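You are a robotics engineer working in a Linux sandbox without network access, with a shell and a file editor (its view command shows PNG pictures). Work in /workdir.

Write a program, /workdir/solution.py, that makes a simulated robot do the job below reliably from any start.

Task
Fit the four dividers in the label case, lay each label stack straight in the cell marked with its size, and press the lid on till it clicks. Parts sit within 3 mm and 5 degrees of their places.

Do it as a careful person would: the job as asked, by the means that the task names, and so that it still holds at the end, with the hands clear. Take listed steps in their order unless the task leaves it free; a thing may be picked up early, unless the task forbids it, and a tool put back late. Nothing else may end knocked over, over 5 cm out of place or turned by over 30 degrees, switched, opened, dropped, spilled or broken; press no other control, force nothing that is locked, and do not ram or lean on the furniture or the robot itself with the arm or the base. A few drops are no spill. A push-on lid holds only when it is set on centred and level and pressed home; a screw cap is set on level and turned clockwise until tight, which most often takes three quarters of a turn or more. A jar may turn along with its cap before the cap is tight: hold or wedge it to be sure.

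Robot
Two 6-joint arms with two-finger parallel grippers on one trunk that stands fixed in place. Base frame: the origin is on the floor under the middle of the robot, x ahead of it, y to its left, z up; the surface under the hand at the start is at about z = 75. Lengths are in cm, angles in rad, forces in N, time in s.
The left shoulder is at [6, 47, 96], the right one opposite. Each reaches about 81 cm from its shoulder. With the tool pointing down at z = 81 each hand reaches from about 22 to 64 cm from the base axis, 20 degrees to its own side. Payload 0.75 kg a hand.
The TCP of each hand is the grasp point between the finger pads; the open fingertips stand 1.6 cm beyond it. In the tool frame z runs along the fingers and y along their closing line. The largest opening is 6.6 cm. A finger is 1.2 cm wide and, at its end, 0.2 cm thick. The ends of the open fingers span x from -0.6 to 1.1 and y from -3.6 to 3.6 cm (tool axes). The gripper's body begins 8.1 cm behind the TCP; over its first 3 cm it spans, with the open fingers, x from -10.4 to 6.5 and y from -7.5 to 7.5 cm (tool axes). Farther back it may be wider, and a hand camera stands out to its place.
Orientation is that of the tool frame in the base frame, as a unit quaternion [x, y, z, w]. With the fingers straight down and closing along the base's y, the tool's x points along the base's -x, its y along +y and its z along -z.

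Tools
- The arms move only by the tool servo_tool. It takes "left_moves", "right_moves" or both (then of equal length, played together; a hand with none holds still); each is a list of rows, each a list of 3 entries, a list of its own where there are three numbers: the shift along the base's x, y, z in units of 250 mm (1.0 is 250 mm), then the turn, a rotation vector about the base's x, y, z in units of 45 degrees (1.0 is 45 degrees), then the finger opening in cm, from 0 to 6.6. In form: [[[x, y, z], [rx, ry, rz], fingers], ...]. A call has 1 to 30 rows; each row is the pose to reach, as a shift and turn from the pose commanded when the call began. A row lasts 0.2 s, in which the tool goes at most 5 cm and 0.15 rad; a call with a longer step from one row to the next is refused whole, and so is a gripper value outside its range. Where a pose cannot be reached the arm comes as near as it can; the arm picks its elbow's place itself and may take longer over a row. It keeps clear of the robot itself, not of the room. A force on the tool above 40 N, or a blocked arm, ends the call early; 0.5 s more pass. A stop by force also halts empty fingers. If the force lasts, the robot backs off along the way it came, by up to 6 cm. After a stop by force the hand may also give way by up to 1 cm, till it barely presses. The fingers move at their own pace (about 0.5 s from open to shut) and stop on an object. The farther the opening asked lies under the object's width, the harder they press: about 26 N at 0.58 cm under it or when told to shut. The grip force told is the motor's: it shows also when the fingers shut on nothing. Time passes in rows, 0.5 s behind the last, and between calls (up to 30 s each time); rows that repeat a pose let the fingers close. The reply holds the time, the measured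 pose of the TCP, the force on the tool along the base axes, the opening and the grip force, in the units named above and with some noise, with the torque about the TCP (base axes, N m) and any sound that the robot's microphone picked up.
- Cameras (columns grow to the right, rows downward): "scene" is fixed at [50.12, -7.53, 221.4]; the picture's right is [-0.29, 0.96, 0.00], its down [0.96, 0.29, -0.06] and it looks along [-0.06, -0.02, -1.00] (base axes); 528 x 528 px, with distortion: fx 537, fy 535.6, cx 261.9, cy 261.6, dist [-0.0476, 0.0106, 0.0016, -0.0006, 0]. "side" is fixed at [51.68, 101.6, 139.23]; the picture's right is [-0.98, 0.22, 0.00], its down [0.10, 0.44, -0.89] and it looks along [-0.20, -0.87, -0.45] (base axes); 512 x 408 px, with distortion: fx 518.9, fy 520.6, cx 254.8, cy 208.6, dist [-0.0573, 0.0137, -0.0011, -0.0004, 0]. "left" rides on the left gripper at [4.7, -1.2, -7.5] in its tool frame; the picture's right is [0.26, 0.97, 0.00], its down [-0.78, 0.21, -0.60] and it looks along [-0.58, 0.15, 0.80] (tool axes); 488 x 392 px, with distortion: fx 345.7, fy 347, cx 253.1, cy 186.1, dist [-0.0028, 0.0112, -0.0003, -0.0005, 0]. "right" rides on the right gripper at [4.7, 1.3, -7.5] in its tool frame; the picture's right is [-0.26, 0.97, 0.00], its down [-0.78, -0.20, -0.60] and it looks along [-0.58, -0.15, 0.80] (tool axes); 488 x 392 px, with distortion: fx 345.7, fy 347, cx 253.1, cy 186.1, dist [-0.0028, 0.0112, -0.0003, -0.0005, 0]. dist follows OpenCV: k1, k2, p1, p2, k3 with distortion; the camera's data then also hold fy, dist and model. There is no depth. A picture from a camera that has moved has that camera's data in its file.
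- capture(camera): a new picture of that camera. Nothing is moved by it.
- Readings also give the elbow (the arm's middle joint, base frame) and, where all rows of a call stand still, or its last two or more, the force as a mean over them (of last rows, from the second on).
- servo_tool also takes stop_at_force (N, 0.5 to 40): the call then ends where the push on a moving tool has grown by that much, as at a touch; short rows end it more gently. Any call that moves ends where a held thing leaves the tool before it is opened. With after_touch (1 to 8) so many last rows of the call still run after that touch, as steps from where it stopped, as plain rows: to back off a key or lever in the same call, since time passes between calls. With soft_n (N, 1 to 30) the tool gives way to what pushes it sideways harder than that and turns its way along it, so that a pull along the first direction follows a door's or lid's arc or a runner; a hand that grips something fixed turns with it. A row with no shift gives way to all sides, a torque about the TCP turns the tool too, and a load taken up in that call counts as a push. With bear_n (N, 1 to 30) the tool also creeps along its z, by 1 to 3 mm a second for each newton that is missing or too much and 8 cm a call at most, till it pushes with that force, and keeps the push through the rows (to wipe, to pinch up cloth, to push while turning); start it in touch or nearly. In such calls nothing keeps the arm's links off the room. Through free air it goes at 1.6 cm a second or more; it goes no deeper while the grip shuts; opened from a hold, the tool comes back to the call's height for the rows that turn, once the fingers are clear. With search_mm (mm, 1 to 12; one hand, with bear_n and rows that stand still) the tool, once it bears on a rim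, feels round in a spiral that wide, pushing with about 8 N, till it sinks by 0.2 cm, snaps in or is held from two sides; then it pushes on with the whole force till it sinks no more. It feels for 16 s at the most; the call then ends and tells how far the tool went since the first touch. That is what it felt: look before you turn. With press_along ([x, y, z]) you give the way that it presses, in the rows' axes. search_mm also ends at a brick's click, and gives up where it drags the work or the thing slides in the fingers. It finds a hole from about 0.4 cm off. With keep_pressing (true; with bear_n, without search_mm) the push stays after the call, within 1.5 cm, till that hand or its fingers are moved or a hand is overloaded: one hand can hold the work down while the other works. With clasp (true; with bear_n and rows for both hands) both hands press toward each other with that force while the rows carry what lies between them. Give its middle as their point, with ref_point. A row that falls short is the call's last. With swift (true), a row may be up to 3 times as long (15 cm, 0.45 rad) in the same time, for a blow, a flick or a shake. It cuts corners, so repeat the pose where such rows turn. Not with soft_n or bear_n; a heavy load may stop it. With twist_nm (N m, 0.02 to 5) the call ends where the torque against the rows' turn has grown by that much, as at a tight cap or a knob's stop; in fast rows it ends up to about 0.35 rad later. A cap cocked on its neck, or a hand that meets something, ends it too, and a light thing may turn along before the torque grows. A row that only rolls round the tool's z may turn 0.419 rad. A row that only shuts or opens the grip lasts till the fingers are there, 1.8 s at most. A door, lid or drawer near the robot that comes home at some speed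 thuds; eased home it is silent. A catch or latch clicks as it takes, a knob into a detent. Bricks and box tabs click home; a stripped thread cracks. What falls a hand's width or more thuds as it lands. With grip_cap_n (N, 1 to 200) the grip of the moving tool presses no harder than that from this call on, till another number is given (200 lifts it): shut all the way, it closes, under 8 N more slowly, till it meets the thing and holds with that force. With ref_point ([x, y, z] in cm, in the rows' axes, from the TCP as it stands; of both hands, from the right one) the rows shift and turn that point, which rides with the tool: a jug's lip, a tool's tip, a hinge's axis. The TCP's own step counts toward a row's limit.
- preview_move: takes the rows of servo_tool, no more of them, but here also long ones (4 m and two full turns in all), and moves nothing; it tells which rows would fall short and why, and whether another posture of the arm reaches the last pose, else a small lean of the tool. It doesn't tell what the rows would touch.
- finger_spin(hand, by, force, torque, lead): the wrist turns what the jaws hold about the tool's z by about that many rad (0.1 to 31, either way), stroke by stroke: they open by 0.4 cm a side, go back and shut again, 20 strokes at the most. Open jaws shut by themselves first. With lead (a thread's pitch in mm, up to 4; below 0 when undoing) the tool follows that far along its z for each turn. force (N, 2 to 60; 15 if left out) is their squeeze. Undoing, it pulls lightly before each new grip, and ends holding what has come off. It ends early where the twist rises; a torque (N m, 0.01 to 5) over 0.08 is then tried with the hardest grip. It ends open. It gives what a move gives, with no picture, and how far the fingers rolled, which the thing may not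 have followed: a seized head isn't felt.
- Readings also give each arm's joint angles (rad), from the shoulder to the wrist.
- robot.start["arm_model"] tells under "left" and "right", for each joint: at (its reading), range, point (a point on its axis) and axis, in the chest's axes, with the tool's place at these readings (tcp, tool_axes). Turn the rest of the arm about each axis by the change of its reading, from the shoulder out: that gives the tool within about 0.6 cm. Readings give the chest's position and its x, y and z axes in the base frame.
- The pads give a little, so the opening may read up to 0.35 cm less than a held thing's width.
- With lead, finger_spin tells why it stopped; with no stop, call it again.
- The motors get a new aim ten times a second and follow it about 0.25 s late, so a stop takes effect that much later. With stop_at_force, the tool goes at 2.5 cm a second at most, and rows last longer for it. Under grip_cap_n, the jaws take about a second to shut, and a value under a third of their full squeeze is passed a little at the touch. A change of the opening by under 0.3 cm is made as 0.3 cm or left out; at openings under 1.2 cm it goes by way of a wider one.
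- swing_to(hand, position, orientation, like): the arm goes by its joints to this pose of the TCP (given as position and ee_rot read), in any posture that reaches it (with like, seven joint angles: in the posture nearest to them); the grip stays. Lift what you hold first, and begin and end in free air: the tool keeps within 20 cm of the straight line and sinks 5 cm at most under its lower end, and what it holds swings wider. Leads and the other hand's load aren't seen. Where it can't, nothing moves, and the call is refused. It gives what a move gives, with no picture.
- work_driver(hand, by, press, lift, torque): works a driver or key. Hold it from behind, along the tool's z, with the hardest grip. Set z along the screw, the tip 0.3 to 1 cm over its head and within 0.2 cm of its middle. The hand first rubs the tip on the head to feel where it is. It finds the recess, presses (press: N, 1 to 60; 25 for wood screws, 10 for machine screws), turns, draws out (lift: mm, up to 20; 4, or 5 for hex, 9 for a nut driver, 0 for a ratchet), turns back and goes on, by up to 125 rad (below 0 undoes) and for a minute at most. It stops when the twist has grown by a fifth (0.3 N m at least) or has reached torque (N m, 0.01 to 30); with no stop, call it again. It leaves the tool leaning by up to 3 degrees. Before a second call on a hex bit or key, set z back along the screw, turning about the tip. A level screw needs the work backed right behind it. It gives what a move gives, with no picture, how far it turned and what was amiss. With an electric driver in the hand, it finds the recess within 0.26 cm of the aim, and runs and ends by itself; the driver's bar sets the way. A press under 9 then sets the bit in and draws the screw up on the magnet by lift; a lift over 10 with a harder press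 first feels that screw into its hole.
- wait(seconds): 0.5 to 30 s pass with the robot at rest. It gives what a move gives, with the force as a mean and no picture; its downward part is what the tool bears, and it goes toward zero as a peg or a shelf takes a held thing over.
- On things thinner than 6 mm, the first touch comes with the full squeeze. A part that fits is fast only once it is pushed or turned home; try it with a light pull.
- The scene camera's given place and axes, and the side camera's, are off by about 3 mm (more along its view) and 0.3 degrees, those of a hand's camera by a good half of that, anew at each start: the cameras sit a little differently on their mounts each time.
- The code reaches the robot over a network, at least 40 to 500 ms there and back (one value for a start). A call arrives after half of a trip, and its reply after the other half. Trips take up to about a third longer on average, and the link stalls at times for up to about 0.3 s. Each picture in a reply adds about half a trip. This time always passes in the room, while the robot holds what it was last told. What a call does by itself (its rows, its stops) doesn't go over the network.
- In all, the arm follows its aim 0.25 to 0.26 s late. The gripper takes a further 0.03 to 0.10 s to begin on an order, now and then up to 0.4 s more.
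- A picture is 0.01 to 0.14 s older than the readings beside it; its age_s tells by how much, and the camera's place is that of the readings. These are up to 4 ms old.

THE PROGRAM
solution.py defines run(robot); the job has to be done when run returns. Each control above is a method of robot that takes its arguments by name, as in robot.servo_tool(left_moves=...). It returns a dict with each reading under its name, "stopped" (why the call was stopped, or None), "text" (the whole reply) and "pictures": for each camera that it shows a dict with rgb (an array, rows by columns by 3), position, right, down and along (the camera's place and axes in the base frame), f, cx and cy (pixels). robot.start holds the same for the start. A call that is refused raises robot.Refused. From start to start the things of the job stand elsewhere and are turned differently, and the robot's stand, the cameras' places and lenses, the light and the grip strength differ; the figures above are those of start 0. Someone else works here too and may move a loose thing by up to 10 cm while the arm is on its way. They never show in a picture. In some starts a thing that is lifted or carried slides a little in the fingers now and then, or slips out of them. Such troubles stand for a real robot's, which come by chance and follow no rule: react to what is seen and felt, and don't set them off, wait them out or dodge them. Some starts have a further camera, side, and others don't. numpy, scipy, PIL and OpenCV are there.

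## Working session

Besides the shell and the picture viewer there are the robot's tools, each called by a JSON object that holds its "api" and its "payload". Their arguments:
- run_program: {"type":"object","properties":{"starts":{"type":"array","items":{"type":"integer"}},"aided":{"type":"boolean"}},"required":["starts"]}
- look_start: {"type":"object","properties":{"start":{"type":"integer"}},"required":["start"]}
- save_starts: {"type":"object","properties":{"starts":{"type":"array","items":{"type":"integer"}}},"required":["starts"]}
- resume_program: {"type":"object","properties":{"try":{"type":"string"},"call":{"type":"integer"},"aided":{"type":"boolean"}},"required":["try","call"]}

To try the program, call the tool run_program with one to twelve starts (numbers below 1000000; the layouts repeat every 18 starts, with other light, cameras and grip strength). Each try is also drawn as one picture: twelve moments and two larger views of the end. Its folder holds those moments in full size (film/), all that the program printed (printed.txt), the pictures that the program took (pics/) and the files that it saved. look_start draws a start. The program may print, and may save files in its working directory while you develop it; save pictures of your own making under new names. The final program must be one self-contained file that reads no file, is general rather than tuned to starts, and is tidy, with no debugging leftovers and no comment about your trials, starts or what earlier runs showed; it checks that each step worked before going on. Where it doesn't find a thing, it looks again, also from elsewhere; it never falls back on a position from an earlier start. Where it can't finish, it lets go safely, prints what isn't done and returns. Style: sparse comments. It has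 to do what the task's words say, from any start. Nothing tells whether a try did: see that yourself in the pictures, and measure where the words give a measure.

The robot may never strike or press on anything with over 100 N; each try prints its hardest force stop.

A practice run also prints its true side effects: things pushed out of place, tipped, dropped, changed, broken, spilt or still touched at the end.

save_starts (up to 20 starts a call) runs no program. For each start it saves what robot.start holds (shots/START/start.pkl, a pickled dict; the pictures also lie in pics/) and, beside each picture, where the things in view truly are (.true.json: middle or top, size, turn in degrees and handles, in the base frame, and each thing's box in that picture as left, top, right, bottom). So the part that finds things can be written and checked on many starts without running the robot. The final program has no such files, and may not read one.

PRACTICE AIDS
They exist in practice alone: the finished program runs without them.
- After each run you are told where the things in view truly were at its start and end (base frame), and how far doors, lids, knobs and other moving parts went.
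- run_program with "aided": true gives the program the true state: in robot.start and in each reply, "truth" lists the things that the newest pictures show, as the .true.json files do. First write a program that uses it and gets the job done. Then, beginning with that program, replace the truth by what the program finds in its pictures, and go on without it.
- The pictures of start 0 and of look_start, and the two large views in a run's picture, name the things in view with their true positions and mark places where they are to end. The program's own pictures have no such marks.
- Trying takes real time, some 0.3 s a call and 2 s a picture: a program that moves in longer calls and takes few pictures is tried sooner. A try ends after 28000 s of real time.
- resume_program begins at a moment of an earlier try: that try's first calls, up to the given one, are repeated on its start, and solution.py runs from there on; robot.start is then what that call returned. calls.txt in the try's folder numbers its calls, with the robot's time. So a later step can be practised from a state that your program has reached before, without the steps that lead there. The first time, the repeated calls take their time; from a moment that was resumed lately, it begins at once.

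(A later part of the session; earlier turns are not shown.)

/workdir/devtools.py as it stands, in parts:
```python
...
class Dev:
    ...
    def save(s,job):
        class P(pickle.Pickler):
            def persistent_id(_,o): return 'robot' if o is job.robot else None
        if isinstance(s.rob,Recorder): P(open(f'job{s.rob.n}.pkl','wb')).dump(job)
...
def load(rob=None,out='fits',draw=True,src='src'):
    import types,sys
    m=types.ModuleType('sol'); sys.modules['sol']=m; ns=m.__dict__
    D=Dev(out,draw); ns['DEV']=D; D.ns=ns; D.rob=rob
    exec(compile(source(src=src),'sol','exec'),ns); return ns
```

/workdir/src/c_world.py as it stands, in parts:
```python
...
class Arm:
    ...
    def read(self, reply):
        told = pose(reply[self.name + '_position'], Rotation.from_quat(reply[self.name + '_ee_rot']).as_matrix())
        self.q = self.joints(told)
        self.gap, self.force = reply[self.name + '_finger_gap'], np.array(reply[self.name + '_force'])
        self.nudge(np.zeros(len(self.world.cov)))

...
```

```bash
cd /workdir && cat src/e_steps.py
```

```text
    # ---- taking and letting go

    def clasp(self, arm, thing, grasp, opening, squeeze=200):
        """Grips the thing with the tool at `grasp` in its frame."""
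        def above(height):
            return arm.within_reach(raised(thing.pose @ grasp, height))

        arm.opening = 6.6
        thin = thing in self.dividers  # these show only from beside
        self.approach(arm, above(6) @ pose(4 * thin * Y))
        self.sight(arm, thing)
        self.go(arm, above(2.5), pace=1.5)
        if not thin:
            self.sight(arm, thing)
        DEV.true(self, thing, 'pick')  #DEV
        arm.opening = opening
        self.go(arm, above(1.6), pace=1.5, pause=1)
        self.settle(arm, above(1.6), (0.3, 0.2, 0.3), 1.0)
        self.go(arm, above(0), pace=1.0)
        self.settle(arm, above(0), (0.2, 0.12, 0.15), 1.0)
        self.grip(arm, 0, grip_cap_n=squeeze)
        if not 0.4 * thing.width < arm.gap < thing.width + 0.5:
            raise Trouble('it is not between the fingers')

    def take(self, arm, thing, grasp, opening, squeeze=200):
        self.clasp(arm, thing, grasp, opening, squeeze)
        closing = abs(grasp[:3, 1]).round()
        slide = diff(inv(thing.pose) @ arm.pose, grasp) * np.r_[1 - closing, closing]
        arm.load, thing.play = thing, np.r_[0.6 * (1 - closing) + 0.04, (5 * closing + 0.7) * DEG]
        thing.source = thing.pose
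        thing.put(arm.pose @ inv(shifted(grasp, slide)), 0.3 * thing.play + spread(0.02, 0.2), arm)
        self.lift(arm)

    def release(self, arm, opening, parent=None):
        thing, arm.load = arm.load, None
        thing.put(thing.pose, spread(0.1, 0.5), parent)
        thing.play = on_table(0.5, 3)
        self.grip(arm, opening, grip_cap_n=200)
        self.lift(arm)

    def set_down(self, arm, place):
        thing = arm.load
        self.go(arm, *self.over(arm, arm.within_reach(raised(place, 3) @ inv(thing.local)), TABLE + 8.5))
        self.world.fit(self.view(arm), thing)
        self.go(arm, raised(place, -0.1) @ inv(thing.local), pace=1.0, touching=True)
        if thing.pose[2, 3] > place[2, 3] + 0.8:
            raise Trouble('something is in its way')
        self.release(arm, thing.width + 1.3)
        thing.put(flat(*thing.pose[:2, 3], place[2, 3], yaw_of(thing.pose)), on_table(0.3, 4))

    def put_back(self, arm):
        self.set_down(arm, arm.load.source)

    def bring(self, thing, place, offset, bearing=None):
        """Carries the held thing over its place, with the left hand's camera watching from this side."""
        arm = thing.parent
        if not arm.reaches(self.carry_to(thing, place), -0.7):
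            self.put_back(arm)
            raise Trouble('its place is out of reach')
        ways = {arm: self.over(arm, arm.within_reach(self.carry_to(thing, pose(offset) @ place)), TABLE + 9)}
        if bearing:
            self.left.opening, ways[self.left] = 6.6, [self.watch_pose(bearing)]
        self.move(ways)

    def carry_to(self, thing, place):
        """Tool pose that brings the held thing to this place in the case's frame."""
        return self.case.pose @ place @ inv(thing.local)

    def misfit(self, thing, place):
        """Shift and turn of the thing from its place in the case, in the place's axes."""
        return diff(inv(self.case.pose @ place) @ thing.pose, pose())

    def watch(self, lid):
        """Measures the case and the lid over it with the left hand's camera; tells whether the case shows."""
        view = self.view(self.left)
        shows = self.world.fit(view, self.case)
        self.world.fit(view, lid)
        DEV.true(self, lid, 'rel', flat(0, 0, LID_SEAT))  #DEV
        return shows

    # ---- case

    def draw_case(self):
        """Draws the case nearer or farther by one of its walls where cells lie out of reach."""
        case = self.case

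        def reached(shift):
            cells = (pose(shift * X) @ case.pose @ self.cell(stack) for stack in self.stacks if stack in self.todo)
            return all(self.plan_stack(self.right, cell, cell)[0] < 50 for cell in cells)

        sign = 1 if case.pose[0, 3] < NEAR else -1
        way = next((shift for shift in np.arange(0, 15, 0.5) if reached(sign * shift)), 15)
        if way:
            DEV.say('draw', sign * way)  #DEV
            arm, grasp = self.right, hand(np.array([sign * (CASE[0] - WALL) / 2, 0, CASE[2] - 0.7]), -90, 10)
            self.clasp(arm, case, grasp, 1.4, squeeze=14)
            start = arm.pose
            self.go(arm, pose(sign * (way + 0.5) * X) @ start, pace=0.5, touching=True)
            case.put(pose(diff(arm.pose, start)[:3] * (1, 1, 0)) @ case.pose, on_table(0.3, 2))
            self.grip(arm, 1.2, grip_cap_n=200)
            self.lift(arm)
            arm.opening = 6.6
            self.lift(arm, 5, 3)
            self.sight(arm, case)

    # ---- dividers

    def seat(self, divider):
        row = 1 if self.dividers.index(divider) < 2 else -1
        if divider.length == LONG:
            return flat(row * PITCH[0] / 2, 0, CASE_FLOOR, row * np.pi / 2)
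        return flat(0, row * PITCH[1] / 2, CASE_FLOOR, np.pi * self.cramped)

    def slanted(self, divider, gap, height, slope=0.0, across=0.0):
        """A place over the seat, given by the divider's leading lower corner: its gap to the wall and its height."""
        half = divider.length / 2
        return self.seat(divider) @ pose((gap - half - 0.05, across, height), turn(-Y * slope)) @ pose(half * X)

    def rest(self, divider):
        """Where the divider lies on the far rim and on the floor or a long divider, beside its slots."""
        gap, (reach, height) = 1.6, (1.6, 0) if divider.length == LONG else (4.8, HIGH)
        slope = (DEPTH - height) / (divider.length + 0.1 - reach)
        return gap, height - (reach - gap) * slope, np.arctan(slope), np.sign(inv(self.seat(divider))[1, 3])

    def take_divider(self, divider):
        arm, options = self.right, []
        arm.opening = 6.6
        self.approach(arm, self.aim_camera(arm, divider.pose[:3, 3], -90, 55, 24))
        self.sight(arm, divider)
        DEV.true(self, divider, 'side')  #DEV
        for heading, flip, tilt in itertools.product((0, 180), (0, np.pi), range(-20, 31, 5)):
            grasp = hand(0.5 * Z - np.cos(heading * DEG) * tilt / 30 * X, heading, tilt)
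            pick = divider.pose @ flat(0, 0, 0, flip) @ grasp
            put, rest = (self.case.pose @ place @ grasp for place in (self.seat(divider), self.slanted(divider, *self.rest(divider))))
            if put[1, 0] > -0.5 and all(arm.reaches(raised(T, h), 1) for T in (pick, put, rest) for h in (0, 4)):
                options.append((abs(tilt - 15) + 4 * abs(arm.joints(pick) - arm.joints(put))[5], grasp, flip))
        if not options:
            raise Trouble('it or its place is out of reach')
        _, grasp, flip = min(options, key=lambda option: option[0])
        divider.local = divider.local @ flat(0, 0, 0, flip)
        self.take(arm, divider, grasp, 2.0)

    def gauge(self, divider):
        """Presses the held divider down at its rest, which sets its slope and height in the fingers."""
        arm, rest = self.right, self.slanted(divider, *self.rest(divider))
        self.bring(divider, rest, (6.5 - rest[2, 3]) * Z)
        self.sight(arm, self.case)
        DEV.true(self, divider, 'held', self.seat(divider))  #DEV
        self.go(arm, self.carry_to(divider, raised(rest, 1)), pace=1.0)
        self.go(arm, self.carry_to(divider, rest), pace=0.6, touching=True)
        self.bear(arm, 10)
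        self.go(arm, arm.pose, touching=True)
        self.sight(arm, self.case)
        off = self.misfit(divider, rest)
        DEV.say('  rest', off / spread(1, 1))  #DEV
        divider.put(self.case.pose @ rest @ twist(off * (1, 1, 0, 1, 0, 1)), spread(0.03, 0.2), arm)
        DEV.true(self, divider, 'gauged', self.seat(divider))  #DEV

    def touch_wall(self, divider, height, slope, across, leeway, reach):
        """Slides the leading end along till it pushes the case, which tells where that end is; gives the correction."""
        arm, seat, held = self.right, self.seat(divider), divider.local
        lead = min(HIGH, DEPTH - height) * np.sin(slope)
        near, goal, beyond = (self.slanted(divider, lead + gap, height, slope, across) for gap in (0.7, 0, -0.5))

        def back_off(way):
            self.go(arm, way, self.carry_to(divider, near), pace=0.6)
            self.settle(arm, self.carry_to(divider, near), (0.3, 0.15, leeway / 2), 0.7)

        back_off(raised(arm.pose, 0.4))
        for _ in range(8):
            before = self.case.pose @ seat
            self.go(arm, self.carry_to(divider, beyond), pace=0.4, touching=True)
            high = self.misfit(divider, goal)[2]
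            if abs(high) > leeway:
                DEV.true(self, divider, 'missed', seat)  #DEV
                back_off(raised(self.carry_to(divider, near), max(0, high)))
                self.sight(arm, self.case)
                continue
            self.case.loosen(np.r_[0.3 * abs(seat[:3, 0]), 0.5 * DEG * Z])
            self.sight(arm, self.case)
            DEV.true(self, divider, 'pushed', seat)  #DEV
            divider.local = divider.local @ pose(-self.misfit(divider, goal)[0] * X)
            correction, pushed = (inv(held) @ divider.local)[0, 3], (inv(self.case.pose @ seat) @ before)[0, 3]
            DEV.say('  case went', -pushed, correction)  #DEV
            if pushed > 0.11:
                return correction
            if correction > reach:
                break
        divider.local = held
        raise Trouble('it does not meet the wall')

    def push_home(self, divider):
        """Levels the divider between the rim and the ribs, lines it up, rocks it into its slots and lowers it."""
        arm, seat = self.right, self.seat(divider)

        def at(gap, height, slope=0.0, across=0.0):
            return self.carry_to(divider, self.slanted(divider, gap, height, slope, across))

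        self.trim(arm, at(0, 2.2), [Y], 2)
        self.go(arm, at(-0.2, 2.05, 0.6 / divider.length), at(-0.25, 2.15), pace=0.25, touching=True)
        self.case.loosen(np.r_[0.15 * abs(seat[:3, 0]), 0.3 * DEG * Z])
        self.sight(arm, self.case)
        DEV.true(self, divider, 'level', seat)  #DEV
        self.trim(arm, at(0, 2.15), [Y])
        DEV.peek(self, divider, 'entry', seat)  #DEV
        self.go(arm, at(0, 1.7), pace=0.25, touching=True)
        DEV.peek(self, divider, 'in', seat)  #DEV
        for across in (0.2, -0.2, 0):
            self.trim(arm, at(0, 1.7, across=across), [Y], 2)
            DEV.peek(self, divider, 'rocked', seat)  #DEV
        for height in (1.3, 0.9, 0.5, -0.1):
            self.go(arm, at(0.05, height), pace=0.4, touching=True)
            DEV.peek(self, divider, 'lower', seat)  #DEV
            if self.misfit(divider, seat)[2] > min(height + 0.9, 1.75):
                break
        else:
            self.bear(arm, 4)
        DEV.say('  down', self.misfit(divider, seat) / spread(1, 1), arm.force)  #DEV
        if self.misfit(divider, seat)[2] > 0.3:
            raise Trouble('it sticks above its place')
        self.go(arm, arm.pose, touching=True)
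        self.release(arm, 1.3, self.case)
        divider.put(self.case.pose @ seat, spread(0.03, 0.2), self.case)
        DEV.peek(self, divider, 'placed', seat)  #DEV

    def fit_divider(self, divider):
        if not self.right.load:
            self.draw_case()
            self.take_divider(divider)
        _, height, slope, across = self.rest(divider)
        for _ in range(2):
            self.gauge(divider)
            if abs(self.touch_wall(divider, height + 0.35, slope, across, leeway=0.4, reach=2.0)) < 0.45:
                break
        self.touch_wall(divider, 2.34, 0.7 / divider.length, 0, leeway=0.22, reach=0.6)
        self.push_home(divider)

    # ---- stacks

    def cell(self, stack):
        return flat(*PITCH * SIZES[stack.name][1], CASE_FLOOR)

    def plan_stack(self, arm, source, goal, rough=False):
        """Cost and grasp for moving a stack; a rough grasp may be a little askew."""
        options = [(np.inf, None)]
        leans, skews = (range(-15, 16, 5), range(0, 16, 5)) if rough else ([0], [0])
        for tilt, lean, skew in itertools.product((10, 15, 20, 25, 30, 35), leans, skews):
            grasp = hand((STACK[2] - 0.75 + 0.49 * np.sin(tilt * DEG)) * Z, (90 + skew) * arm.side, tilt, lean * arm.side)
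            room = REACH - max(arm.stretch(raised(T @ grasp, h)) for T in (source, goal) for h in (0, 3))
            if room > 0.3 and all(arm.reaches(T @ grasp) for T in (source, goal)):
                options.append((tilt + 3 * abs(lean) + 4 * skew + 15 * max(0, 2 - room), grasp))
        return min(options, key=lambda option: option[0])

    def pass_on(self, stack):
        """The left hand sets the stack down where the right one reaches it."""
        arm, options = self.left, []
        for yaw in range(0, -36, -5):
            goal = flat(*self.relay, TRAY_FLOOR, yaw * DEG)
            cost, grasp = self.plan_stack(arm, stack.pose, goal, rough=True)
            options.append((cost + self.plan_stack(self.right, goal, self.case.pose @ self.cell(stack))[0] - 0.3 * yaw, goal, grasp))
        cost, goal, grasp = min(options, key=lambda option: option[0])
        if cost == np.inf:
            raise Trouble('it is out of reach')
        self.take(arm, stack, grasp, 3.8, squeeze=14)
        self.set_down(arm, goal)

    def fetch_stack(self, stack):
        self.draw_case()
        goal = self.case.pose @ self.cell(stack)
        if all(self.plan_stack(arm, stack.pose, goal)[1] is None for arm in self.arms):
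            self.pass_on(stack)
        arm = min(self.arms, key=lambda arm: self.plan_stack(arm, stack.pose, goal)[0])
        grasp = self.plan_stack(arm, stack.pose, goal)[1]
        if grasp is None:
            raise Trouble('it is out of reach')
        if stack.parent is self.case:
            self.take(arm, stack, raised(grasp, min(self.clearance(stack, grasp), 0.25)), 3.3, squeeze=14)
        else:
            self.take(arm, stack, grasp, 3.8, squeeze=14)

    def clearance(self, stack, tool):
        """How much higher tilted fingers must stay in a cell beside a wall."""
        return 0.016 * max(0, np.arccos(-tool[2, 2]) / DEG - 15) * abs(SIZES[stack.name][1][0])

    def lower(self, stack, height):
        arm, target = stack.parent, self.carry_to(stack, raised(self.cell(stack), height))
        self.go(arm, target, pace=1.0)
        self.settle(arm, target, (0.2, 0.2, 0.3), 1.5)

    def lay_stack(self, stack):
        if stack.parent not in self.arms:
            self.fetch_stack(stack)
        arm, cell = stack.parent, self.cell(stack)
        inward = -Y * cell[1, 3] * (cell[1, 3] * arm.side > 0)  # over its own row, an arm sees little of the case
        self.bring(stack, cell, inward + 5.5 * Z)
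        self.world.fit(self.sight(arm, self.case), stack)
        DEV.true(self, stack, 'rel', cell)  #DEV
        if inward.any():
            self.bring(stack, cell, 5.5 * Z)
        self.lower(stack, 3.0)
        view = self.view(arm)
        self.world.fit(view, self.case)
        self.world.fit(view, stack)
        DEV.true(self, stack, 'rel', cell)  #DEV
        self.lower(stack, 1.1)
        height = 0.12 + self.clearance(stack, arm.pose)
        low = self.carry_to(stack, raised(cell, height))
        self.go(arm, raised(low, 0.08), pace=0.6)
        self.settle(arm, low, (0.3, 0.3, 0.14), 1.5, 2)
        self.trim(arm, low, tries=4)
        off = self.misfit(stack, cell)
        DEV.say('  down', off / spread(1, 1), height)  #DEV
        if off[2] > height + 0.6:
            raise Trouble('something is in its way')
        self.release(arm, arm.gap + (0.4 if cell[0, 3] else 0.8), self.case)
        stack.put(self.case.pose @ cell @ flat(*off[:2], 0, off[5]), on_table(0.15, 2), self.case)
        arm.opening = 6.6
        self.go(arm, arm.within_reach(pose(0.7 * inward + 3 * Z) @ arm.pose), pace=3)
        if not self.world.fit(self.sight(arm, self.case), stack):
            raise Trouble('it does not show in its cell')
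        DEV.true(self, stack, 'placed', cell)  #DEV
        off = self.misfit(stack, cell)
        if np.hypot(*off[:2]) > 0.2 or abs(off[5]) > 3.5 * DEG:
            raise Trouble('it lies askew')

    # ---- lid

    def close_lid(self, lid):
        arm, seat = self.right, flat(0, 0, LID_SEAT)
        if not arm.load:
            grasps = [hand((LID[2] + 0.35) * Z, -90, tilt) for tilt in range(0, 31, 5)]
            grasps = [g for g in grasps if all(arm.reaches(raised(T @ g, 4), 1) for T in (lid.pose, self.case.pose @ seat))]
            if not grasps:
                raise Trouble('it is out of reach')
            self.take(arm, lid, grasps[0], 3.5)
        self.snapped = False
        self.bring(lid, seat, 4.5 * Z, 125)
        shows = self.watch(lid)
        self.move({arm: [self.carry_to(lid, raised(seat, 2.5))], self.left: [self.watch_pose(90)]})
        if not (self.watch(lid) and shows):
            raise Trouble('the case is not where it was')
        for _ in range(3):
            self.settle(arm, self.carry_to(lid, raised(seat, 1.0)), (0.08, 0.08, 0.2), 0.5, 4)
            self.watch(lid)
            self.settle(arm, self.carry_to(lid, raised(seat, 0.9)), (0.08, 0.08, 0.2), 0.5)
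            self.go(arm, self.carry_to(lid, raised(seat, 0.1)), pace=0.4, touching=True)
            self.press(arm, 36)
            if not self.snapped:
                self.play({arm: [arm.harder(12)]}, pause=2)
            DEV.say('snapped', self.snapped, arm.force, self.misfit(lid, seat) / spread(1, 1))  #DEV
            if self.snapped:
                break
            self.lift(arm, 2)
            self.watch(lid)
        else:
            raise Trouble('it does not click')
        self.go(arm, arm.pose, touching=True)
        self.release(arm, 3.5, self.case)
        DEV.true(self, lid, 'placed', seat)  #DEV

    # ---- the whole job

    def regroup(self, thing, closer):
        """Backs off and finds the case and what is loose anew."""
        for arm in self.arms:
            if arm.pose[2, 3] < TABLE + 7:
                if not arm.load:
                    self.grip(arm, min(arm.gap + 0.4, 6.6))
                self.lift(arm, 4)
        self.survey(dict.fromkeys(self.kin(thing) + [self.case]), closer)

    def attempt(self, step, thing):
        for count in range(6):
            DEV.say('==', thing.name, count); DEV.save(self)  #DEV
            try:
                if count:
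                    self.regroup(thing, closer=count % 3 == 0)
                return step(thing)
            except (Trouble, self.robot.Refused) as trouble:
                print(f'{thing.name}: {trouble}')
                DEV.trouble(self, thing)  #DEV
        raise Trouble(f'gave up on the {thing.name}')

    def prepare(self):
        self.survey([self.case])
        self.attempt(self.calibrate, self.case)
        self.cramped = self.case.pose[0, 3] < NEAR  # then the short dividers push the case away from the trunk
        self.survey(self.todo)
        self.relay = min((stack.pose[:2, 3] for stack in self.stacks), key=sum) - 0.5

    def work(self):
        while self.todo:
            thing, step = self.todo[0], self.close_lid
            if thing in self.dividers:
                step = self.fit_divider
            elif thing in self.stacks:
                step = self.lay_stack
                thing = min(self.todo[:-1], key=lambda stack: np.linalg.norm(stack.pose[:2, 3] - self.relay))
            self.attempt(step, thing)
            self.todo.remove(thing)

    def leave(self):
        """Puts back what is still held and takes the hands away."""
        for arm in self.arms:
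            with contextlib.suppress(Trouble, self.robot.Refused):
                if arm.load:
                    self.put_back(arm)
            with contextlib.suppress(Trouble, self.robot.Refused):
                if arm.load:
                    self.release(arm, arm.gap + 1)
        with contextlib.suppress(Trouble, self.robot.Refused):
            self.park()


def run(robot):
    job = Job(robot)
    try:
        job.prepare()
        job.work()
    except (Trouble, robot.Refused) as trouble:
        print(f'{trouble}; not done: ' + ', '.join(thing.name for thing in job.todo))
    finally:
        job.leave()
```

```bash
cd /workdir && python - <<'E'
from PIL import Image
import json
ims=[Image.open(f'runs/028_start3008/pics/{n}.png').convert('RGB') for n in ('003_scene','016_scene','037_right')]
W=sum(i.width for i in ims); H=max(i.height for i in ims)
m=Image.new('RGB',(W,H)); x=0
for i in ims: m.paste(i,(x,0)); x+=i.width
m.save('m1.png')
print(open('runs/028_start3008/pics/016_scene.json').read()[:900])
E
cat devtools.py; cat t42.py; ls t*.py | tr '\n' ' '; ls shots | tr '\n' ' '
```

```text
{"position": [-12.24, -7.16, 179.97], "right": [0.1204, -0.9927, 0.0], "down": [-0.9127, -0.1107, -0.3933], "along": [0.3904, 0.0473, -0.9194], "f": 548.0, "cx": 261.9, "cy": 261.6, "fy": 546.5, "dist": [-0.0476, 0.0106, 0.0016, -0.0006, 0], "model": "radial", "age_s": 0.135}
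import numpy as np, cv2, pickle, os, time, gzip
np.set_printoptions(precision=2,suppress=True,linewidth=200)
PARTS=['a_base','b_see','c_world','d_job','e_steps']
def source(dev=True,src='src'):
    s=''.join(open(f'/workdir/{src}/{p}.py').read() for p in PARTS)
    if not dev: s=''.join(l for l in s.splitlines(True) if not l.rstrip().endswith('#DEV'))
    return s
class Dev:
    def __init__(s,out='fits',draw=True): s.n=0; s.k=0; s.out=out; s.draw=draw; s.ns=None; s.quiet=False; s.pic=0; os.makedirs(out,exist_ok=True)
    def say(s,*a): print(*[f'c{s.rob.n}']*(a[0]=='=='),*[np.round(x,2) if isinstance(x,(float,np.floating,np.ndarray)) else x for x in a],flush=True)
    def save(s,job):
        class P(pickle.Pickler):
            def persistent_id(_,o): return 'robot' if o is job.robot else None
        if isinstance(s.rob,Recorder): P(open(f'job{s.rob.n}.pkl','wb')).dump(job)
    def true(s,job,thing,label,place=None):
        ns=s.ns; tr=s.rob.last.get('truth'); tr=tr.get('things') if isinstance(tr,dict) else tr; out=[]
        if place is not None: out+=[job.misfit(thing,place)/ns['spread'](1,1)]
        if tr:
            name='label stack' if thing in job.stacks else 'case lid' if thing is job.lid else 'label case' if thing is job.case else thing.name
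            c=[t for t in tr if t['name']==name]; k=[t for t in tr if t['name']=='label case']
            if c:
                t=min(c,key=lambda t:np.linalg.norm(t['centre']-thing.pose[:3,3]-[0,0,1]))
                if place is None: out+=['true-est',np.array(t['centre'][:2])-thing.pose[:2,3]]
                elif k:
                    C=ns['flat'](*k[0]['centre'][:2],75,np.radians(k[0]['yaw']+90))@place; T=ns['flat'](*t['centre'][:2],t['foot_top_z'][0],np.radians(t['yaw']+90*('divider' not in name)))
                    d=ns['inv'](C)@T; out+=['true',d[:3,3],int(round((np.degrees(ns['yaw_of'](d))+90)%180-90)),t['tilt']]
        s.say(' '*2*(label!='placed')+label,*out)
    def peek(s,job,thing,label,place=None):
        if getattr(s,'peeking',False): s.rob.capture(camera='scene'); s.true(job,thing,label,place)
    def trouble(s,job,thing):
        if isinstance(s.rob,Recorder): s.say('  (trouble at call',s.rob.n,')')
    def restore(s,path):
        class U(pickle.Unpickler):
            def persistent_load(_,o): return s.rob
        return U(open(path,'rb')).load()
    def move(s,L):
        ns=s.ns; r=s.reply
        if s.quiet and not r['stopped']: return
        for arm,t in L['ways'].items():
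            e=ns['diff'](arm.pose,t[-1]) if t else np.zeros(6)
            print(f"  t{r['time']:.0f} c{s.rob.n} {arm.name[0]} n{len(L['aims'][arm])}",np.round(arm.pose[:3,3],1),'err',np.round(e[:3]*10,1),np.round(e[3:]*57.3,1),'F',np.round(arm.force),'g',arm.gap,(r['stopped'] or '')[:110],' '.join(x for x in r['text'].split('\n') if any(w in x.lower() for w in ('sound','click','thud','heard'))),flush=True)
    def fit(s,L):
        view,seen=L['view'],L['seen']; good=(abs(L['miss'])<1.2)&(L['trust']>.1); hue=seen.right_hues(view); ok=L['sound'] if 'sound' in L else not(L['share']<L['least'] or L['surprise']>80 or hue<.45); sh=L.get('shares') or (L['share'],0)
        s.n+=1; names='+'.join(b.name[:5] for b in seen.bodies) if len(seen.bodies)<4 else f"{seen.bodies[0].name[:5]}+{len(seen.bodies)-1}"
        rms=np.sqrt(np.mean(L['miss'][good]**2)) if good.any() else 9
        print(f"  fit{s.n} {view.camera.parent.name[0]} {names} n{len(good)} share {sh[0]:.2f} {sh[1]:.2f} rms {rms:.2f} sur {L['surprise']:.0f} hue {hue:.2f}",'' if ok else 'FAIL',flush=True)
        if s.draw:
            z=2; im=cv2.resize(((view.rgb/255)**.8*255).astype(np.uint8)[:,:,::-1],None,fx=z,fy=z,interpolation=cv2.INTER_CUBIC).copy()
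            cv2.drawContours(im,cv2.findContours(cv2.resize(view.mask,None,fx=z,fy=z),cv2.RETR_LIST,cv2.CHAIN_APPROX_SIMPLE)[0],-1,(160,90,0),1)
            for u,g in zip(view.project(seen.points()),good): cv2.circle(im,tuple(np.round(((u+.5)*z-.5)*8).astype(int)),12,(0,255,0) if g else (0,0,255),-1,cv2.LINE_AA,3)
            cv2.imwrite(f'{s.out}/{s.n:03d}.jpg',im,[cv2.IMWRITE_JPEG_QUALITY,88])
class Recorder:
    def __init__(s,robot):
        s.robot=robot; s.start=robot.start; s.Refused=robot.Refused; s.f=open('tape.pkl','wb'); s.n=0; s.last=robot.start; s.put('start',{},robot.start)
    def put(s,name,kw,r):
        r=dict(r); r['pictures']={c:dict(p,rgb=cv2.imencode('.png',p['rgb'])[1]) for c,p in r.get('pictures',{}).items()}
        pickle.dump((name,kw,r),s.f); s.f.flush()
    def __getattr__(s,name):
        def call(**kw):
            r=getattr(s.robot,name)(**kw); s.n+=1; s.last=r; s.put(name,kw,r); return r
        return call
def tape(path):
    out=[]
    with open(path+'/tape.pkl','rb') as f:
        while True:
            try: name,kw,r=pickle.load(f)
            except Exception: return out
            for p in r['pictures'].values(): p['rgb']=cv2.imdecode(p['rgb'],1)
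            out.append((name,kw,r))
class End(BaseException): pass
class Replay:
    class Refused(Exception): pass
    def __init__(s,path): s.t=tape(path); s.start=s.last=s.t[0][2]; s.n=0
    def __getattr__(s,name):
        def call(**kw):
            if s.n+1>=len(s.t): raise End('tape end')
            n,k,r=s.t[s.n+1]
            if n!=name or k.get('camera')!=kw.get('camera'): raise End(f'diverged at {s.n+1}: {name} {kw.get("camera")} vs {n} {k.get("camera")}')
            s.n+=1; s.last=r; return r
        return call
def load(rob=None,out='fits',draw=True,src='src'):
    import types,sys
    m=types.ModuleType('sol'); sys.modules['sol']=m; ns=m.__dict__
    D=Dev(out,draw); ns['DEV']=D; D.ns=ns; D.rob=rob
    exec(compile(source(src=src),'sol','exec'),ns); return ns
import devtools,numpy as np,cv2,sys
d='runs/027_start1046'
rob=devtools.Replay(d); ns=devtools.load(rob,'/tmp/fits'); globals().update({k:v for k,v in ns.items() if not k.startswith('__')})
DEV.quiet=True
job=DEV.restore(d+'/job96.pkl'); rob.n=96; DEV.n=24
maps=[]
def match(self, uv, normal, contrast, weight, reach):
    line = np.arange(-reach, reach + 1, 2)
    shifts = np.stack(np.meshgrid(line, line), -1).reshape(-1, 2)
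    at = uv[:, None] + shifts
    step = sample(self.soft, at + 2 * normal[:, None]) - sample(self.soft, at - 2 * normal[:, None])
    along = np.maximum((step * unit(contrast)[:, None]).sum(2), 0)
    alike = along / (np.linalg.norm(step, axis=2) + 0.03)
    strong = np.minimum(along / (0.5 * np.linalg.norm(contrast, axis=1)[:, None]), 1)
    score = weight @ (strong * alike ** 4 * self.free(at)) * (1 - 0.15 * (shifts ** 2).sum(1) / reach ** 2)
    if DEV.n==28:
        m=score.reshape(len(line),-1)/weight.sum(); pk=(m==cv2.dilate(m,np.ones((5,5))))
        print('reach',reach,sorted([(round(float(m[i,j]),2),int(line[j]),int(line[i])) for i,j in zip(*np.nonzero(pk))])[::-1][:4])
    return score.max(), shifts[score.argmax()]
View.match=match
try: job.fit_divider(job.todo[0])
except (devtools.End,Trouble) as e: print(e)
t1.py t10.py t11.py t12.py t13.py t14.py t15.py t16.py t17.py t18.py t19.py t2.py t20.py t21.py t22.py t23.py t24.py t25.py t26.py t27.py t28.py t29.py t3.py t30.py t31.py t32.py t33.py t34.py t35.py t36.py t37.py t38.py t39.py t4.py t40.py t41.py t42.py t43.py t44.py t5.py t6.py t7.py t8.py t9.py 0 1 10 11 12 13 14 15 16 17 2 2000 2001 2002 2003 2004 2005 2006 2007 2008 2009 2010 2011 2012 2013 2014 2015 2016 2017 2018 2019 2020 2021 2022 2023 2024 2025 2026 2027 2028 2029 2030 2031 2032 2033 2034 2035 2036 2037 2038 2039 3 4 5 6 7 8 9 
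```

View /workdir/m1.png

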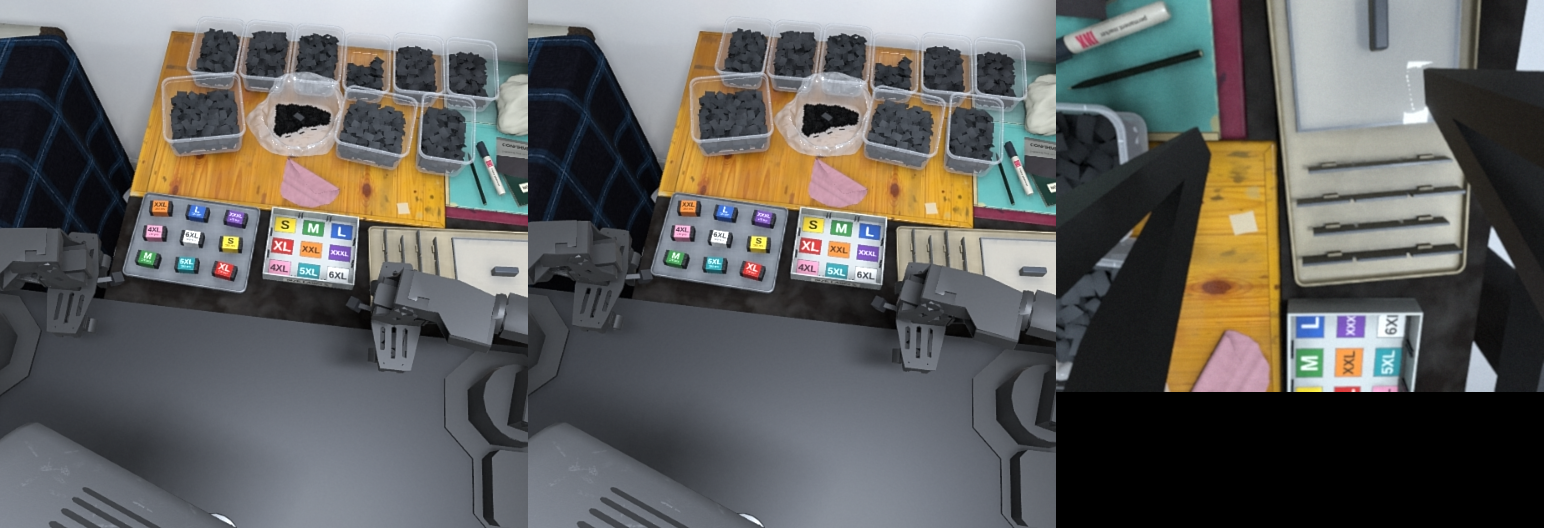

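```bash
cd /workdir && python - <<'E'
import pickle,glob,json,os,numpy as np
np.set_printoptions(precision=2,suppress=True,linewidth=200)
rows=[]
for d in sorted(glob.glob('shots/*'),key=lambda s:int(s.split('/')[1])):
    f=glob.glob(d+'/pics/*scene.json')
    j=json.load(open(f[0])); rows.append((int(d.split('/')[1]),j))
seen=set(r[0] for r in rows)
for d in sorted(glob.glob('runs/*_start*')):
    s=int(d.split('start')[1])
    f=d+'/pics/000_scene.json'
    if s not in seen and os.path.exists(f): seen.add(s); rows.append((s,json.load(open(f))))
for s,j in rows: print(s,s%18,np.array(j['position']),np.array(j['along']),j['f'])
E
grep -H "^rack\|^lid 0\|^case 0" runs/02[4-8]*/log.txt | awk -F: '{a[$1]=a[$1]" | "$2} END{for(k in a) print k, substr(a[k],1,170)}' | sort
```

```text
0 0 [ 50.12  -7.53 221.4 ] [-0.06 -0.02 -1.  ] 537.0
1 1 [ 61.41 -21.08 182.02] [-0.28  0.17 -0.95] 473.7
2 2 [ 45.53 -18.17 185.8 ] [-0.2   0.08 -0.98] 466.3
3 3 [ 33.66 -43.89 186.57] [ 0.01  0.22 -0.97] 434.4
4 4 [ 51.23  -8.23 186.88] [-0.1  -0.06 -0.99] 391.8
5 5 [ 48.2   -3.57 186.3 ] [-0.11 -0.05 -0.99] 425.1
6 6 [ 46.48 -10.21 187.52] [-0.07  0.06 -1.  ] 431.2
7 7 [ 53.71  -5.73 185.56] [-0.11 -0.05 -0.99] 385.4
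8 8 [ 53.49  -9.09 184.51] [-0.26  0.   -0.97] 437.2
9 9 [ 47.37 -23.02 225.13] [-0.11  0.   -0.99] 577.6
10 10 [ 32.28 -32.3  189.13] [-0.01  0.13 -0.99] 421.5
11 11 [ 59.48 -47.16 181.73] [-0.13  0.3  -0.94] 396.3
12 12 [ 66.31 -33.91 215.97] [-0.23  0.18 -0.96] 601.6
13 13 [  1.08 -24.77 185.19] [ 0.32  0.18 -0.93] 422.9
14 14 [ 72.2  -33.8  181.24] [-0.26  0.22 -0.94] 438.4
15 15 [  8.89  18.3  183.81] [ 0.17 -0.17 -0.97] 509.6
16 16 [ 33.59  -7.21 185.42] [ 0.17  0.   -0.99] 412.1
17 17 [ 53.17 -52.83 184.93] [-0.11  0.28 -0.95] 385.4
2000 2 [ -4.5   -6.57 182.86] [ 0.27 -0.04 -0.96] 471.6
2001 3 [ 62.47 -45.34 181.16] [-0.21  0.28 -0.93] 401.0
2002 4 [ 72.53  29.44 202.11] [-0.33 -0.15 -0.93] 349.0
2003 5 [ 40.76 -29.53 185.52] [ 0.02  0.18 -0.98] 423.9
2004 6 [ 55.14 -34.66 218.83] [-0.11  0.21 -0.97] 560.9
2005 7 [ 57.38  -9.49 185.45] [-0.15 -0.05 -0.99] 405.9
2006 8 [ 48.33 -31.32 184.73] [-0.13  0.23 -0.97] 405.7
2007 9 [ 69.65 -41.06 182.84] [-0.3   0.2  -0.93] 461.2
2008 10 [ 70.74 -11.66 181.44] [-0.35 -0.07 -0.94] 419.5
2009 11 [ 61.78  -0.7  183.86] [-0.19 -0.09 -0.98] 403.8
2010 12 [ 61.2   -7.23 181.07] [-0.3  -0.07 -0.95] 424.6
2011 13 [ 58.62  -7.88 183.6 ] [-0.32 -0.03 -0.95] 431.1
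2012 14 [ 72.56 -15.83 182.47] [-0.35  0.02 -0.94] 428.2
2013 15 [ -0.05  -1.78 187.88] [ 0.22  0.04 -0.97] 412.4
2014 16 [ 38.21 -10.68 186.18] [ 0.1  -0.01 -1.  ] 463.9
2015 17 [ 63.46 -35.25 185.73] [-0.25  0.16 -0.96] 466.6
2016 0 [ 64.42 -30.98 182.04] [-0.24  0.2  -0.95] 440.6
2017 1 [ 35.68 -16.68 188.1 ] [-0.1   0.07 -0.99] 444.5
2018 2 [  6.33  -2.33 185.02] [ 0.18 -0.04 -0.98] 441.9
2019 3 [ 82.05 -21.97 214.33] [-0.35  0.06 -0.94] 668.3
2020 4 [ 44.05 -12.79 187.89] [-0.01  0.01 -1.  ] 438.1
2021 5 [ 57.63 -30.8  183.56] [-0.11  0.23 -0.97] 395.5
2022 6 [ 62.83  -8.11 183.96] [-0.28  0.07 -0.96] 449.5
2023 7 [ 68.69 -26.58 183.06] [-0.23  0.12 -0.97] 494.9
2024 8 [ 67.44 -14.71 179.13] [-0.39  0.08 -0.92] 434.0
2025 9 [ 56.78 -51.07 184.77] [-0.15  0.28 -0.95] 386.9
2026 10 [ 48.22 -23.35 188.5 ] [-0.14  0.08 -0.99] 470.5
2027 11 [ 33.08 -30.78 187.48] [ 0.08  0.2  -0.98] 463.9
2028 12 [ 65.65 -10.88 179.72] [-0.35 -0.05 -0.94] 431.3
2029 13 [ 44.43 -18.42 187.46] [-0.11  0.11 -0.99] 428.4
2030 14 [ 38.25 -32.28 187.55] [-0.01  0.17 -0.99] 417.0
2031 15 [ -1.81  13.82 182.64] [ 0.25 -0.11 -0.96] 514.8
2032 16 [ 61.61 -23.07 184.9 ] [-0.12  0.12 -0.99] 427.4
2033 17 [ 25.82 -32.38 189.8 ] [ 0.12  0.15 -0.98] 454.5
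2034 0 [ 39.61 -26.05 187.57] [-0.    0.16 -0.99] 388.1
2035 1 [ 44.76 -25.61 186.06] [-0.13  0.16 -0.98] 417.2
2036 2 [ 68.6  -26.94 215.14] [-0.33  0.15 -0.93] 668.3
2037 3 [ 67.29 -27.73 182.34] [-0.32  0.13 -0.94] 463.3
2038 4 [ 61.47 -65.06 212.07] [-0.13  0.35 -0.93] 552.8
2039 5 [ 57.52  14.15 181.48] [-0.16 -0.16 -0.97] 435.0
22 4 [ 47.65 -20.47 187.72] [-0.06  0.06 -1.  ] 401.1
43 7 [ 71.8  -33.77 181.25] [-0.27  0.2  -0.94] 449.0
64 10 [ 52.72 -11.3  187.1 ] [-0.16 -0.04 -0.99] 407.9
85 13 [ 19.36 -20.1  188.82] [ 0.1   0.14 -0.98] 472.2
112 4 [ 37.46  -7.84 187.65] [ 0.04 -0.06 -1.  ] 457.0
131 5 [ 35.53 -21.21 186.58] [ 0.06  0.17 -0.98] 466.7
151 7 [ 47.04 -34.42 186.9 ] [-0.02  0.19 -0.98] 391.7
176 14 [ 59.53 -47.7  218.53] [-0.11  0.24 -0.97] 535.6
196 16 [ 39.28  -9.32 186.14] [ 0.12  0.02 -0.99] 397.8
199 1 [ 54.34 -19.84 184.47] [-0.24  0.12 -0.96] 502.3
219 3 [ 58.06 -45.54 182.51] [-0.17  0.28 -0.94] 393.6
242 8 [ 43.49 -22.53 185.63] [-0.09  0.18 -0.98] 380.0
262 10 [ 66.31 -31.68 183.23] [-0.28  0.17 -0.94] 462.5
282 12 [ 53.7  -28.34 183.6 ] [-0.18  0.17 -0.97] 426.8
301 13 [ 49.2   -4.88 186.22] [-0.2  -0.05 -0.98] 432.8
323 17 [ 68.58 -32.   184.26] [-0.28  0.1  -0.95] 458.9
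1008 0 [ 56.69 -25.73 184.94] [-0.17  0.14 -0.97] 428.6
1027 1 [ 49.55 -14.55 186.02] [-0.16  0.12 -0.98] 448.4
1046 2 [-20.83  -6.05 214.16] [ 0.33 -0.05 -0.94] 645.3
1065 3 [ 63.43 -44.24 218.42] [-0.17  0.21 -0.96] 549.4
1084 4 [ 45.33 -16.37 187.94] [-0.05  0.01 -1.  ] 411.6
1104 6 [ 60.35 -21.74 183.66] [-0.19  0.2  -0.96] 427.5
1123 7 [ 48.66 -40.86 185.62] [-0.04  0.22 -0.97] 400.4
1142 8 [ 54.12 -14.91 183.86] [-0.23  0.11 -0.97] 470.2
1161 9 [ 53.82 -58.95 220.14] [-0.09  0.26 -0.96] 521.1
1181 11 [ 81.82   7.26 201.8 ] [-0.35  0.02 -0.94] 348.4
1202 14 [ 45.64  -4.21 187.37] [ 0.01 -0.01 -1.  ] 385.2
1221 15 [  3.36   4.17 185.78] [ 0.2   0.02 -0.98] 390.9
3000 12 [ 48.19 -26.93 185.04] [-0.09  0.16 -0.98] 406.0
3001 13 [ -5.65  -6.81 183.6 ] [ 0.32 -0.01 -0.95] 467.4
3002 14 [ 61.44 -46.36 181.42] [-0.14  0.28 -0.95] 418.0
3003 15 [  4.09  14.42 184.38] [ 0.22 -0.09 -0.97] 465.9
3004 16 [ 75.38 -20.24 181.38] [-0.28  0.1  -0.96] 455.1
3005 17 [ 71.26 -11.73 182.21] [-0.31 -0.09 -0.94] 409.7
3006 0 [ 70.69 -22.87 180.42] [-0.32  0.11 -0.94] 450.5
3007 1 [ 48.66  -4.57 185.93] [-0.15 -0.04 -0.99] 437.9
3008 2 [-12.24  -7.16 179.97] [ 0.39  0.05 -0.92] 548.0
runs/024_start1104/log.txt  | case 0.74 [41.   -1.25] -3.0 | rack 0.87 [ 45.75 -33.75] -3.0 | lid 0.85 [ 45.75 -41.75] -3.0 | case 0.74 [42.25 -1.25] -6.0 | rack 0.88 [ 45.75 -33.25] -3.0 | case 0.
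runs/024_start1181/log.txt  | case 0.74 [ 49.5  -11.75] -6.0 | rack 0.81 [ 49.75 -44.  ] 1.5 | lid 0.87 [ 50.5 -52. ] 0.0 | case 0.67 [ 49.   -11.25] -9.0
runs/024_start1221/log.txt  | case 0.83 [32.25 -1.25] 0.0 | rack 0.71 [ 35.   -31.75] 0.0 | lid 0.88 [ 35.25 -39.75] 3.0 | case 0.83 [30.5 -1. ] -6.0 | case 0.83 [29.75 -1.  ] -6.0 | case 0.13 [ 20
runs/024_start2002/log.txt  | case 0.73 [ 52. -12.] -3.0 | rack 0.74 [ 50.75 -42.5 ] -1.5 | lid 0.87 [ 51. -50.] 0.0 | case 0.74 [ 51.   -12.25] -6.0 | rack 0.79 [ 50.5 -42.5] -1.5 | case 0.61 [ 50
runs/024_start2014/log.txt  | case 0.81 [ 53.25 -10.75] 0.0 | rack 0.92 [ 52.5 -42. ] 0.0 | lid 0.88 [ 52.5 -50. ] 3.0 | case 0.76 [ 48.5  -11.75] -3.0 | case 0.74 [ 48.5  -11.75] -6.0
runs/024_start2038/log.txt  | case 0.66 [ 51.75 -11.25] -3.0 | rack 0.78 [ 50.5 -43.5] -1.5 | lid 0.75 [ 51.25 -52.  ] -3.0 | case 0.7 [ 49.5  -12.75] -9.0 | case 0.59 [ 50.   -12.75] -9.0 | case 0
runs/027_start1046/log.txt  | case 0.79 [ 35.75 -11.25] 0.0 | rack 0.53 [ 33.75 -42.75] 3.0 | lid 0.87 [ 34.25 -50.75] 6.0 | case 0.77 [ 37.25 -11.5 ] -3.0 | rack 0.55 [ 35.25 -42.75] 0.0 | case 0.
runs/027_start1221/log.txt  | case 0.83 [32.25 -1.25] 0.0 | rack 0.71 [ 35.25 -31.75] 0.0 | lid 0.88 [ 35.25 -39.75] 3.0 | case 0.8 [33.5  -0.75] -3.0
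runs/027_start2014/log.txt  | case 0.81 [ 53.25 -10.75] 0.0 | rack 0.92 [ 52.5 -42. ] 0.0 | lid 0.88 [ 52.75 -50.  ] 3.0 | case 0.77 [ 48.75 -11.25] -6.0
runs/027_start301/log.txt  | case 0.77 [38.25 -6.25] -6.0 | rack 0.91 [ 38.25 -38.25] 1.5 | lid 0.87 [ 38.75 -46.25] 0.0 | case 0.72 [39.75 -6.5 ] -9.0
runs/028_start3000/log.txt  | case 0.76 [ 41.5  -11.25] 3.0 | rack 0.83 [ 39.25 -42.5 ] 0.0 | lid 0.86 [ 39.75 -50.75] 0.0
runs/028_start3001/log.txt  | case 0.82 [37.   -6.25] -6.0 | rack 0.82 [ 37.5 -38.5] 1.5 | lid 0.86 [ 37.5  -46.25] 3.0 | case 0.76 [39.5 -6. ] -6.0
runs/028_start3002/log.txt  | case 0.75 [51.25 -9.75] 0.0 | rack 0.9 [ 48.75 -43.5 ] 4.5 | lid 0.86 [ 50.25 -51.75] 6.0
runs/028_start3003/log.txt  | case 0.81 [32.25 -1.  ] 0.0 | rack 0.69 [ 35.5  -31.75] 1.5 | lid 0.89 [ 35.75 -39.5 ] 3.0
runs/028_start3004/log.txt  | case 0.73 [ 52.75 -11.5 ] -3.0 | rack 0.92 [ 53. -42.] 0.0 | lid 0.85 [ 53.75 -50.  ] 0.0 | case 0.65 [ 48.75 -11.75] -3.0
runs/028_start3005/log.txt  | case 0.71 [ 45.25 -21.25] -3.0 | rack 0.88 [ 44.25 -53.5 ] -7.5 | lid 0.87 [ 43.75 -61.25] -9.0
runs/028_start3006/log.txt  | case 0.73 [ 46.75 -11.75] 0.0 | rack 0.92 [ 43.25 -43.5 ] 1.5 | lid 0.87 [ 44.  -51.5] 0.0 | case 0.56 [ 45. -11.] 0.0
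runs/028_start3007/log.txt  | case 0.77 [41.5 -5. ] 0.0 | rack 0.82 [ 40.25 -37.25] -1.5 | lid 0.86 [ 40.5  -45.25] 0.0 | case 0.65 [40.75 -4.75] -3.0
runs/028_start3008/log.txt  | case 0.81 [ 36.25 -11.75] 0.0 | rack 0.41 [ 35.5 -56. ] 4.5 | lid 0.44 [ 35.   -50.75] 9.0 | lid 0.45 [ 35.25 -51.  ] 9.0 | lid 0.27 [44.5 -1. ] 27.0 | lid 0.26 [24.25
```

```bash
cd /workdir && cat t35.py; python - <<'E'
import pickle
s=pickle.load(open('shots/2/start.pkl','rb'))
for k,v in s['arm_model']['right'].items(): print(k,v)
E
cat exp_full.py; cat ed.py; grep -h "long +\|short+\| long  \| short " runs/02[78]*/log.txt | grep fit | awk '{print $3,$4,$5,$6,$7,$8,$NF}' | head -150 | column -c 200
```

```text
import devtools,pickle,numpy as np,types,cv2,sys
ns=devtools.load(None,'/tmp/fits',draw=False); globals().update({k:v for k,v in ns.items() if not k.startswith('__')})
ORDER='S M L XL XXL XXXL 4XL 5XL 6XL'.split(); st=pickle.load(open('shots/0/start.pkl','rb')); low=[]
for r in pickle.load(open('t32.pkl','rb')):
    job=Job(types.SimpleNamespace(start=st)); said=[]; DEV.say=lambda *a:said.append(a)
    v=View(r['pic'],types.SimpleNamespace(pose=r['cam']))
    if r['mask'] is not None: v.mask=r['mask']
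    job.case.put(r['case'],on_table(1,1))
    for s in job.stacks:
        t=r['T'][ORDER.index(s.name)]
        if r['loose'] is not None and (s.name not in r['loose'] or (abs(t-r['case'][:2,3])<9).all()): s.put(r['case'],on_table(1,1),job.case)
    L=[s for s in job.stacks if s.loose]
    if not L: continue
    if len(L)<9: job.tray=flat(r['case'][0,3],r['case'][1,3]+25,75)
    f=job.find_stacks(v,L); sc={a[0]:a[1] for a in said}
    E={s:r['T'][ORDER.index(s.name)]-s.pose[:2,3] for s in L if s.name in sc}; m=np.median(list(E.values()),0) if E else 0; out=[]
    for s in L:
        if s not in E: out.append(s.name+':----'); continue
        e=np.linalg.norm(E[s]-m)
        if e>1.2 or sc[s.name]<.38: out.append(f"{s.name}:{sc[s.name]:.2f}"+'?'*(s not in f)+(f"!{e:.1f}" if e>1.2 else ''))
    if out: print(r['name'],' '.join(out),flush=True)
at [1.0458, 0.1693, 0.0, 1.29346, 0.0007, 1.69489, 1.04074]
range [[-3.05433, 3.05433], [-1.81514, 1.22173], [0.0, 0.0], [0.03491, 3.10669], [-3.05433, 3.05433], [-1.8326, 2.19911], [-3.05433, 3.05433]]
point [[6.0, -47.0, -4.8], [6.0, -47.0, 0.0], [6.0, -47.0, 0.0], [11.47, -37.55, 28.57], [21.44, -20.34, 30.73], [26.42, -11.74, 31.8], [26.33, -11.88, 21.33]]
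axis [[0.0, 0.0, 1.0], [-0.8653, 0.5012, 0.0], [0.0, 0.0, 0.0], [-0.8653, 0.5012, 0.0], [0.4983, 0.8603, 0.1078], [-0.8654, 0.5011, 0.0008], [-0.0087, -0.0135, -0.9999]]
slides [False, False, False, False, False, False, False]
tcp [26.26, -12.01, 11.83]
tool_axes [[-1.0, -0.0043, 0.008], [-0.0044, 0.9999, -0.0134], [-0.0079, -0.0135, -0.9999]]
def main(ns,robot):
    ns['run'](robot); robot.capture(camera='scene')
A,B,C,D,E=['src/%s.py'%p for p in ('a_base','b_see','c_world','d_job','e_steps')]
def sub(f,a,b):
    s=open(f).read(); assert s.count(a)==1,(f,a,s.count(a)); open(f,'w').write(s.replace(a,b))
def between(f,a,b,new):
    s=open(f).read(); i=s.index(a); j=s.index(b,i); open(f,'w').write(s[:i]+new+s[j:])bash: column: command not found
```

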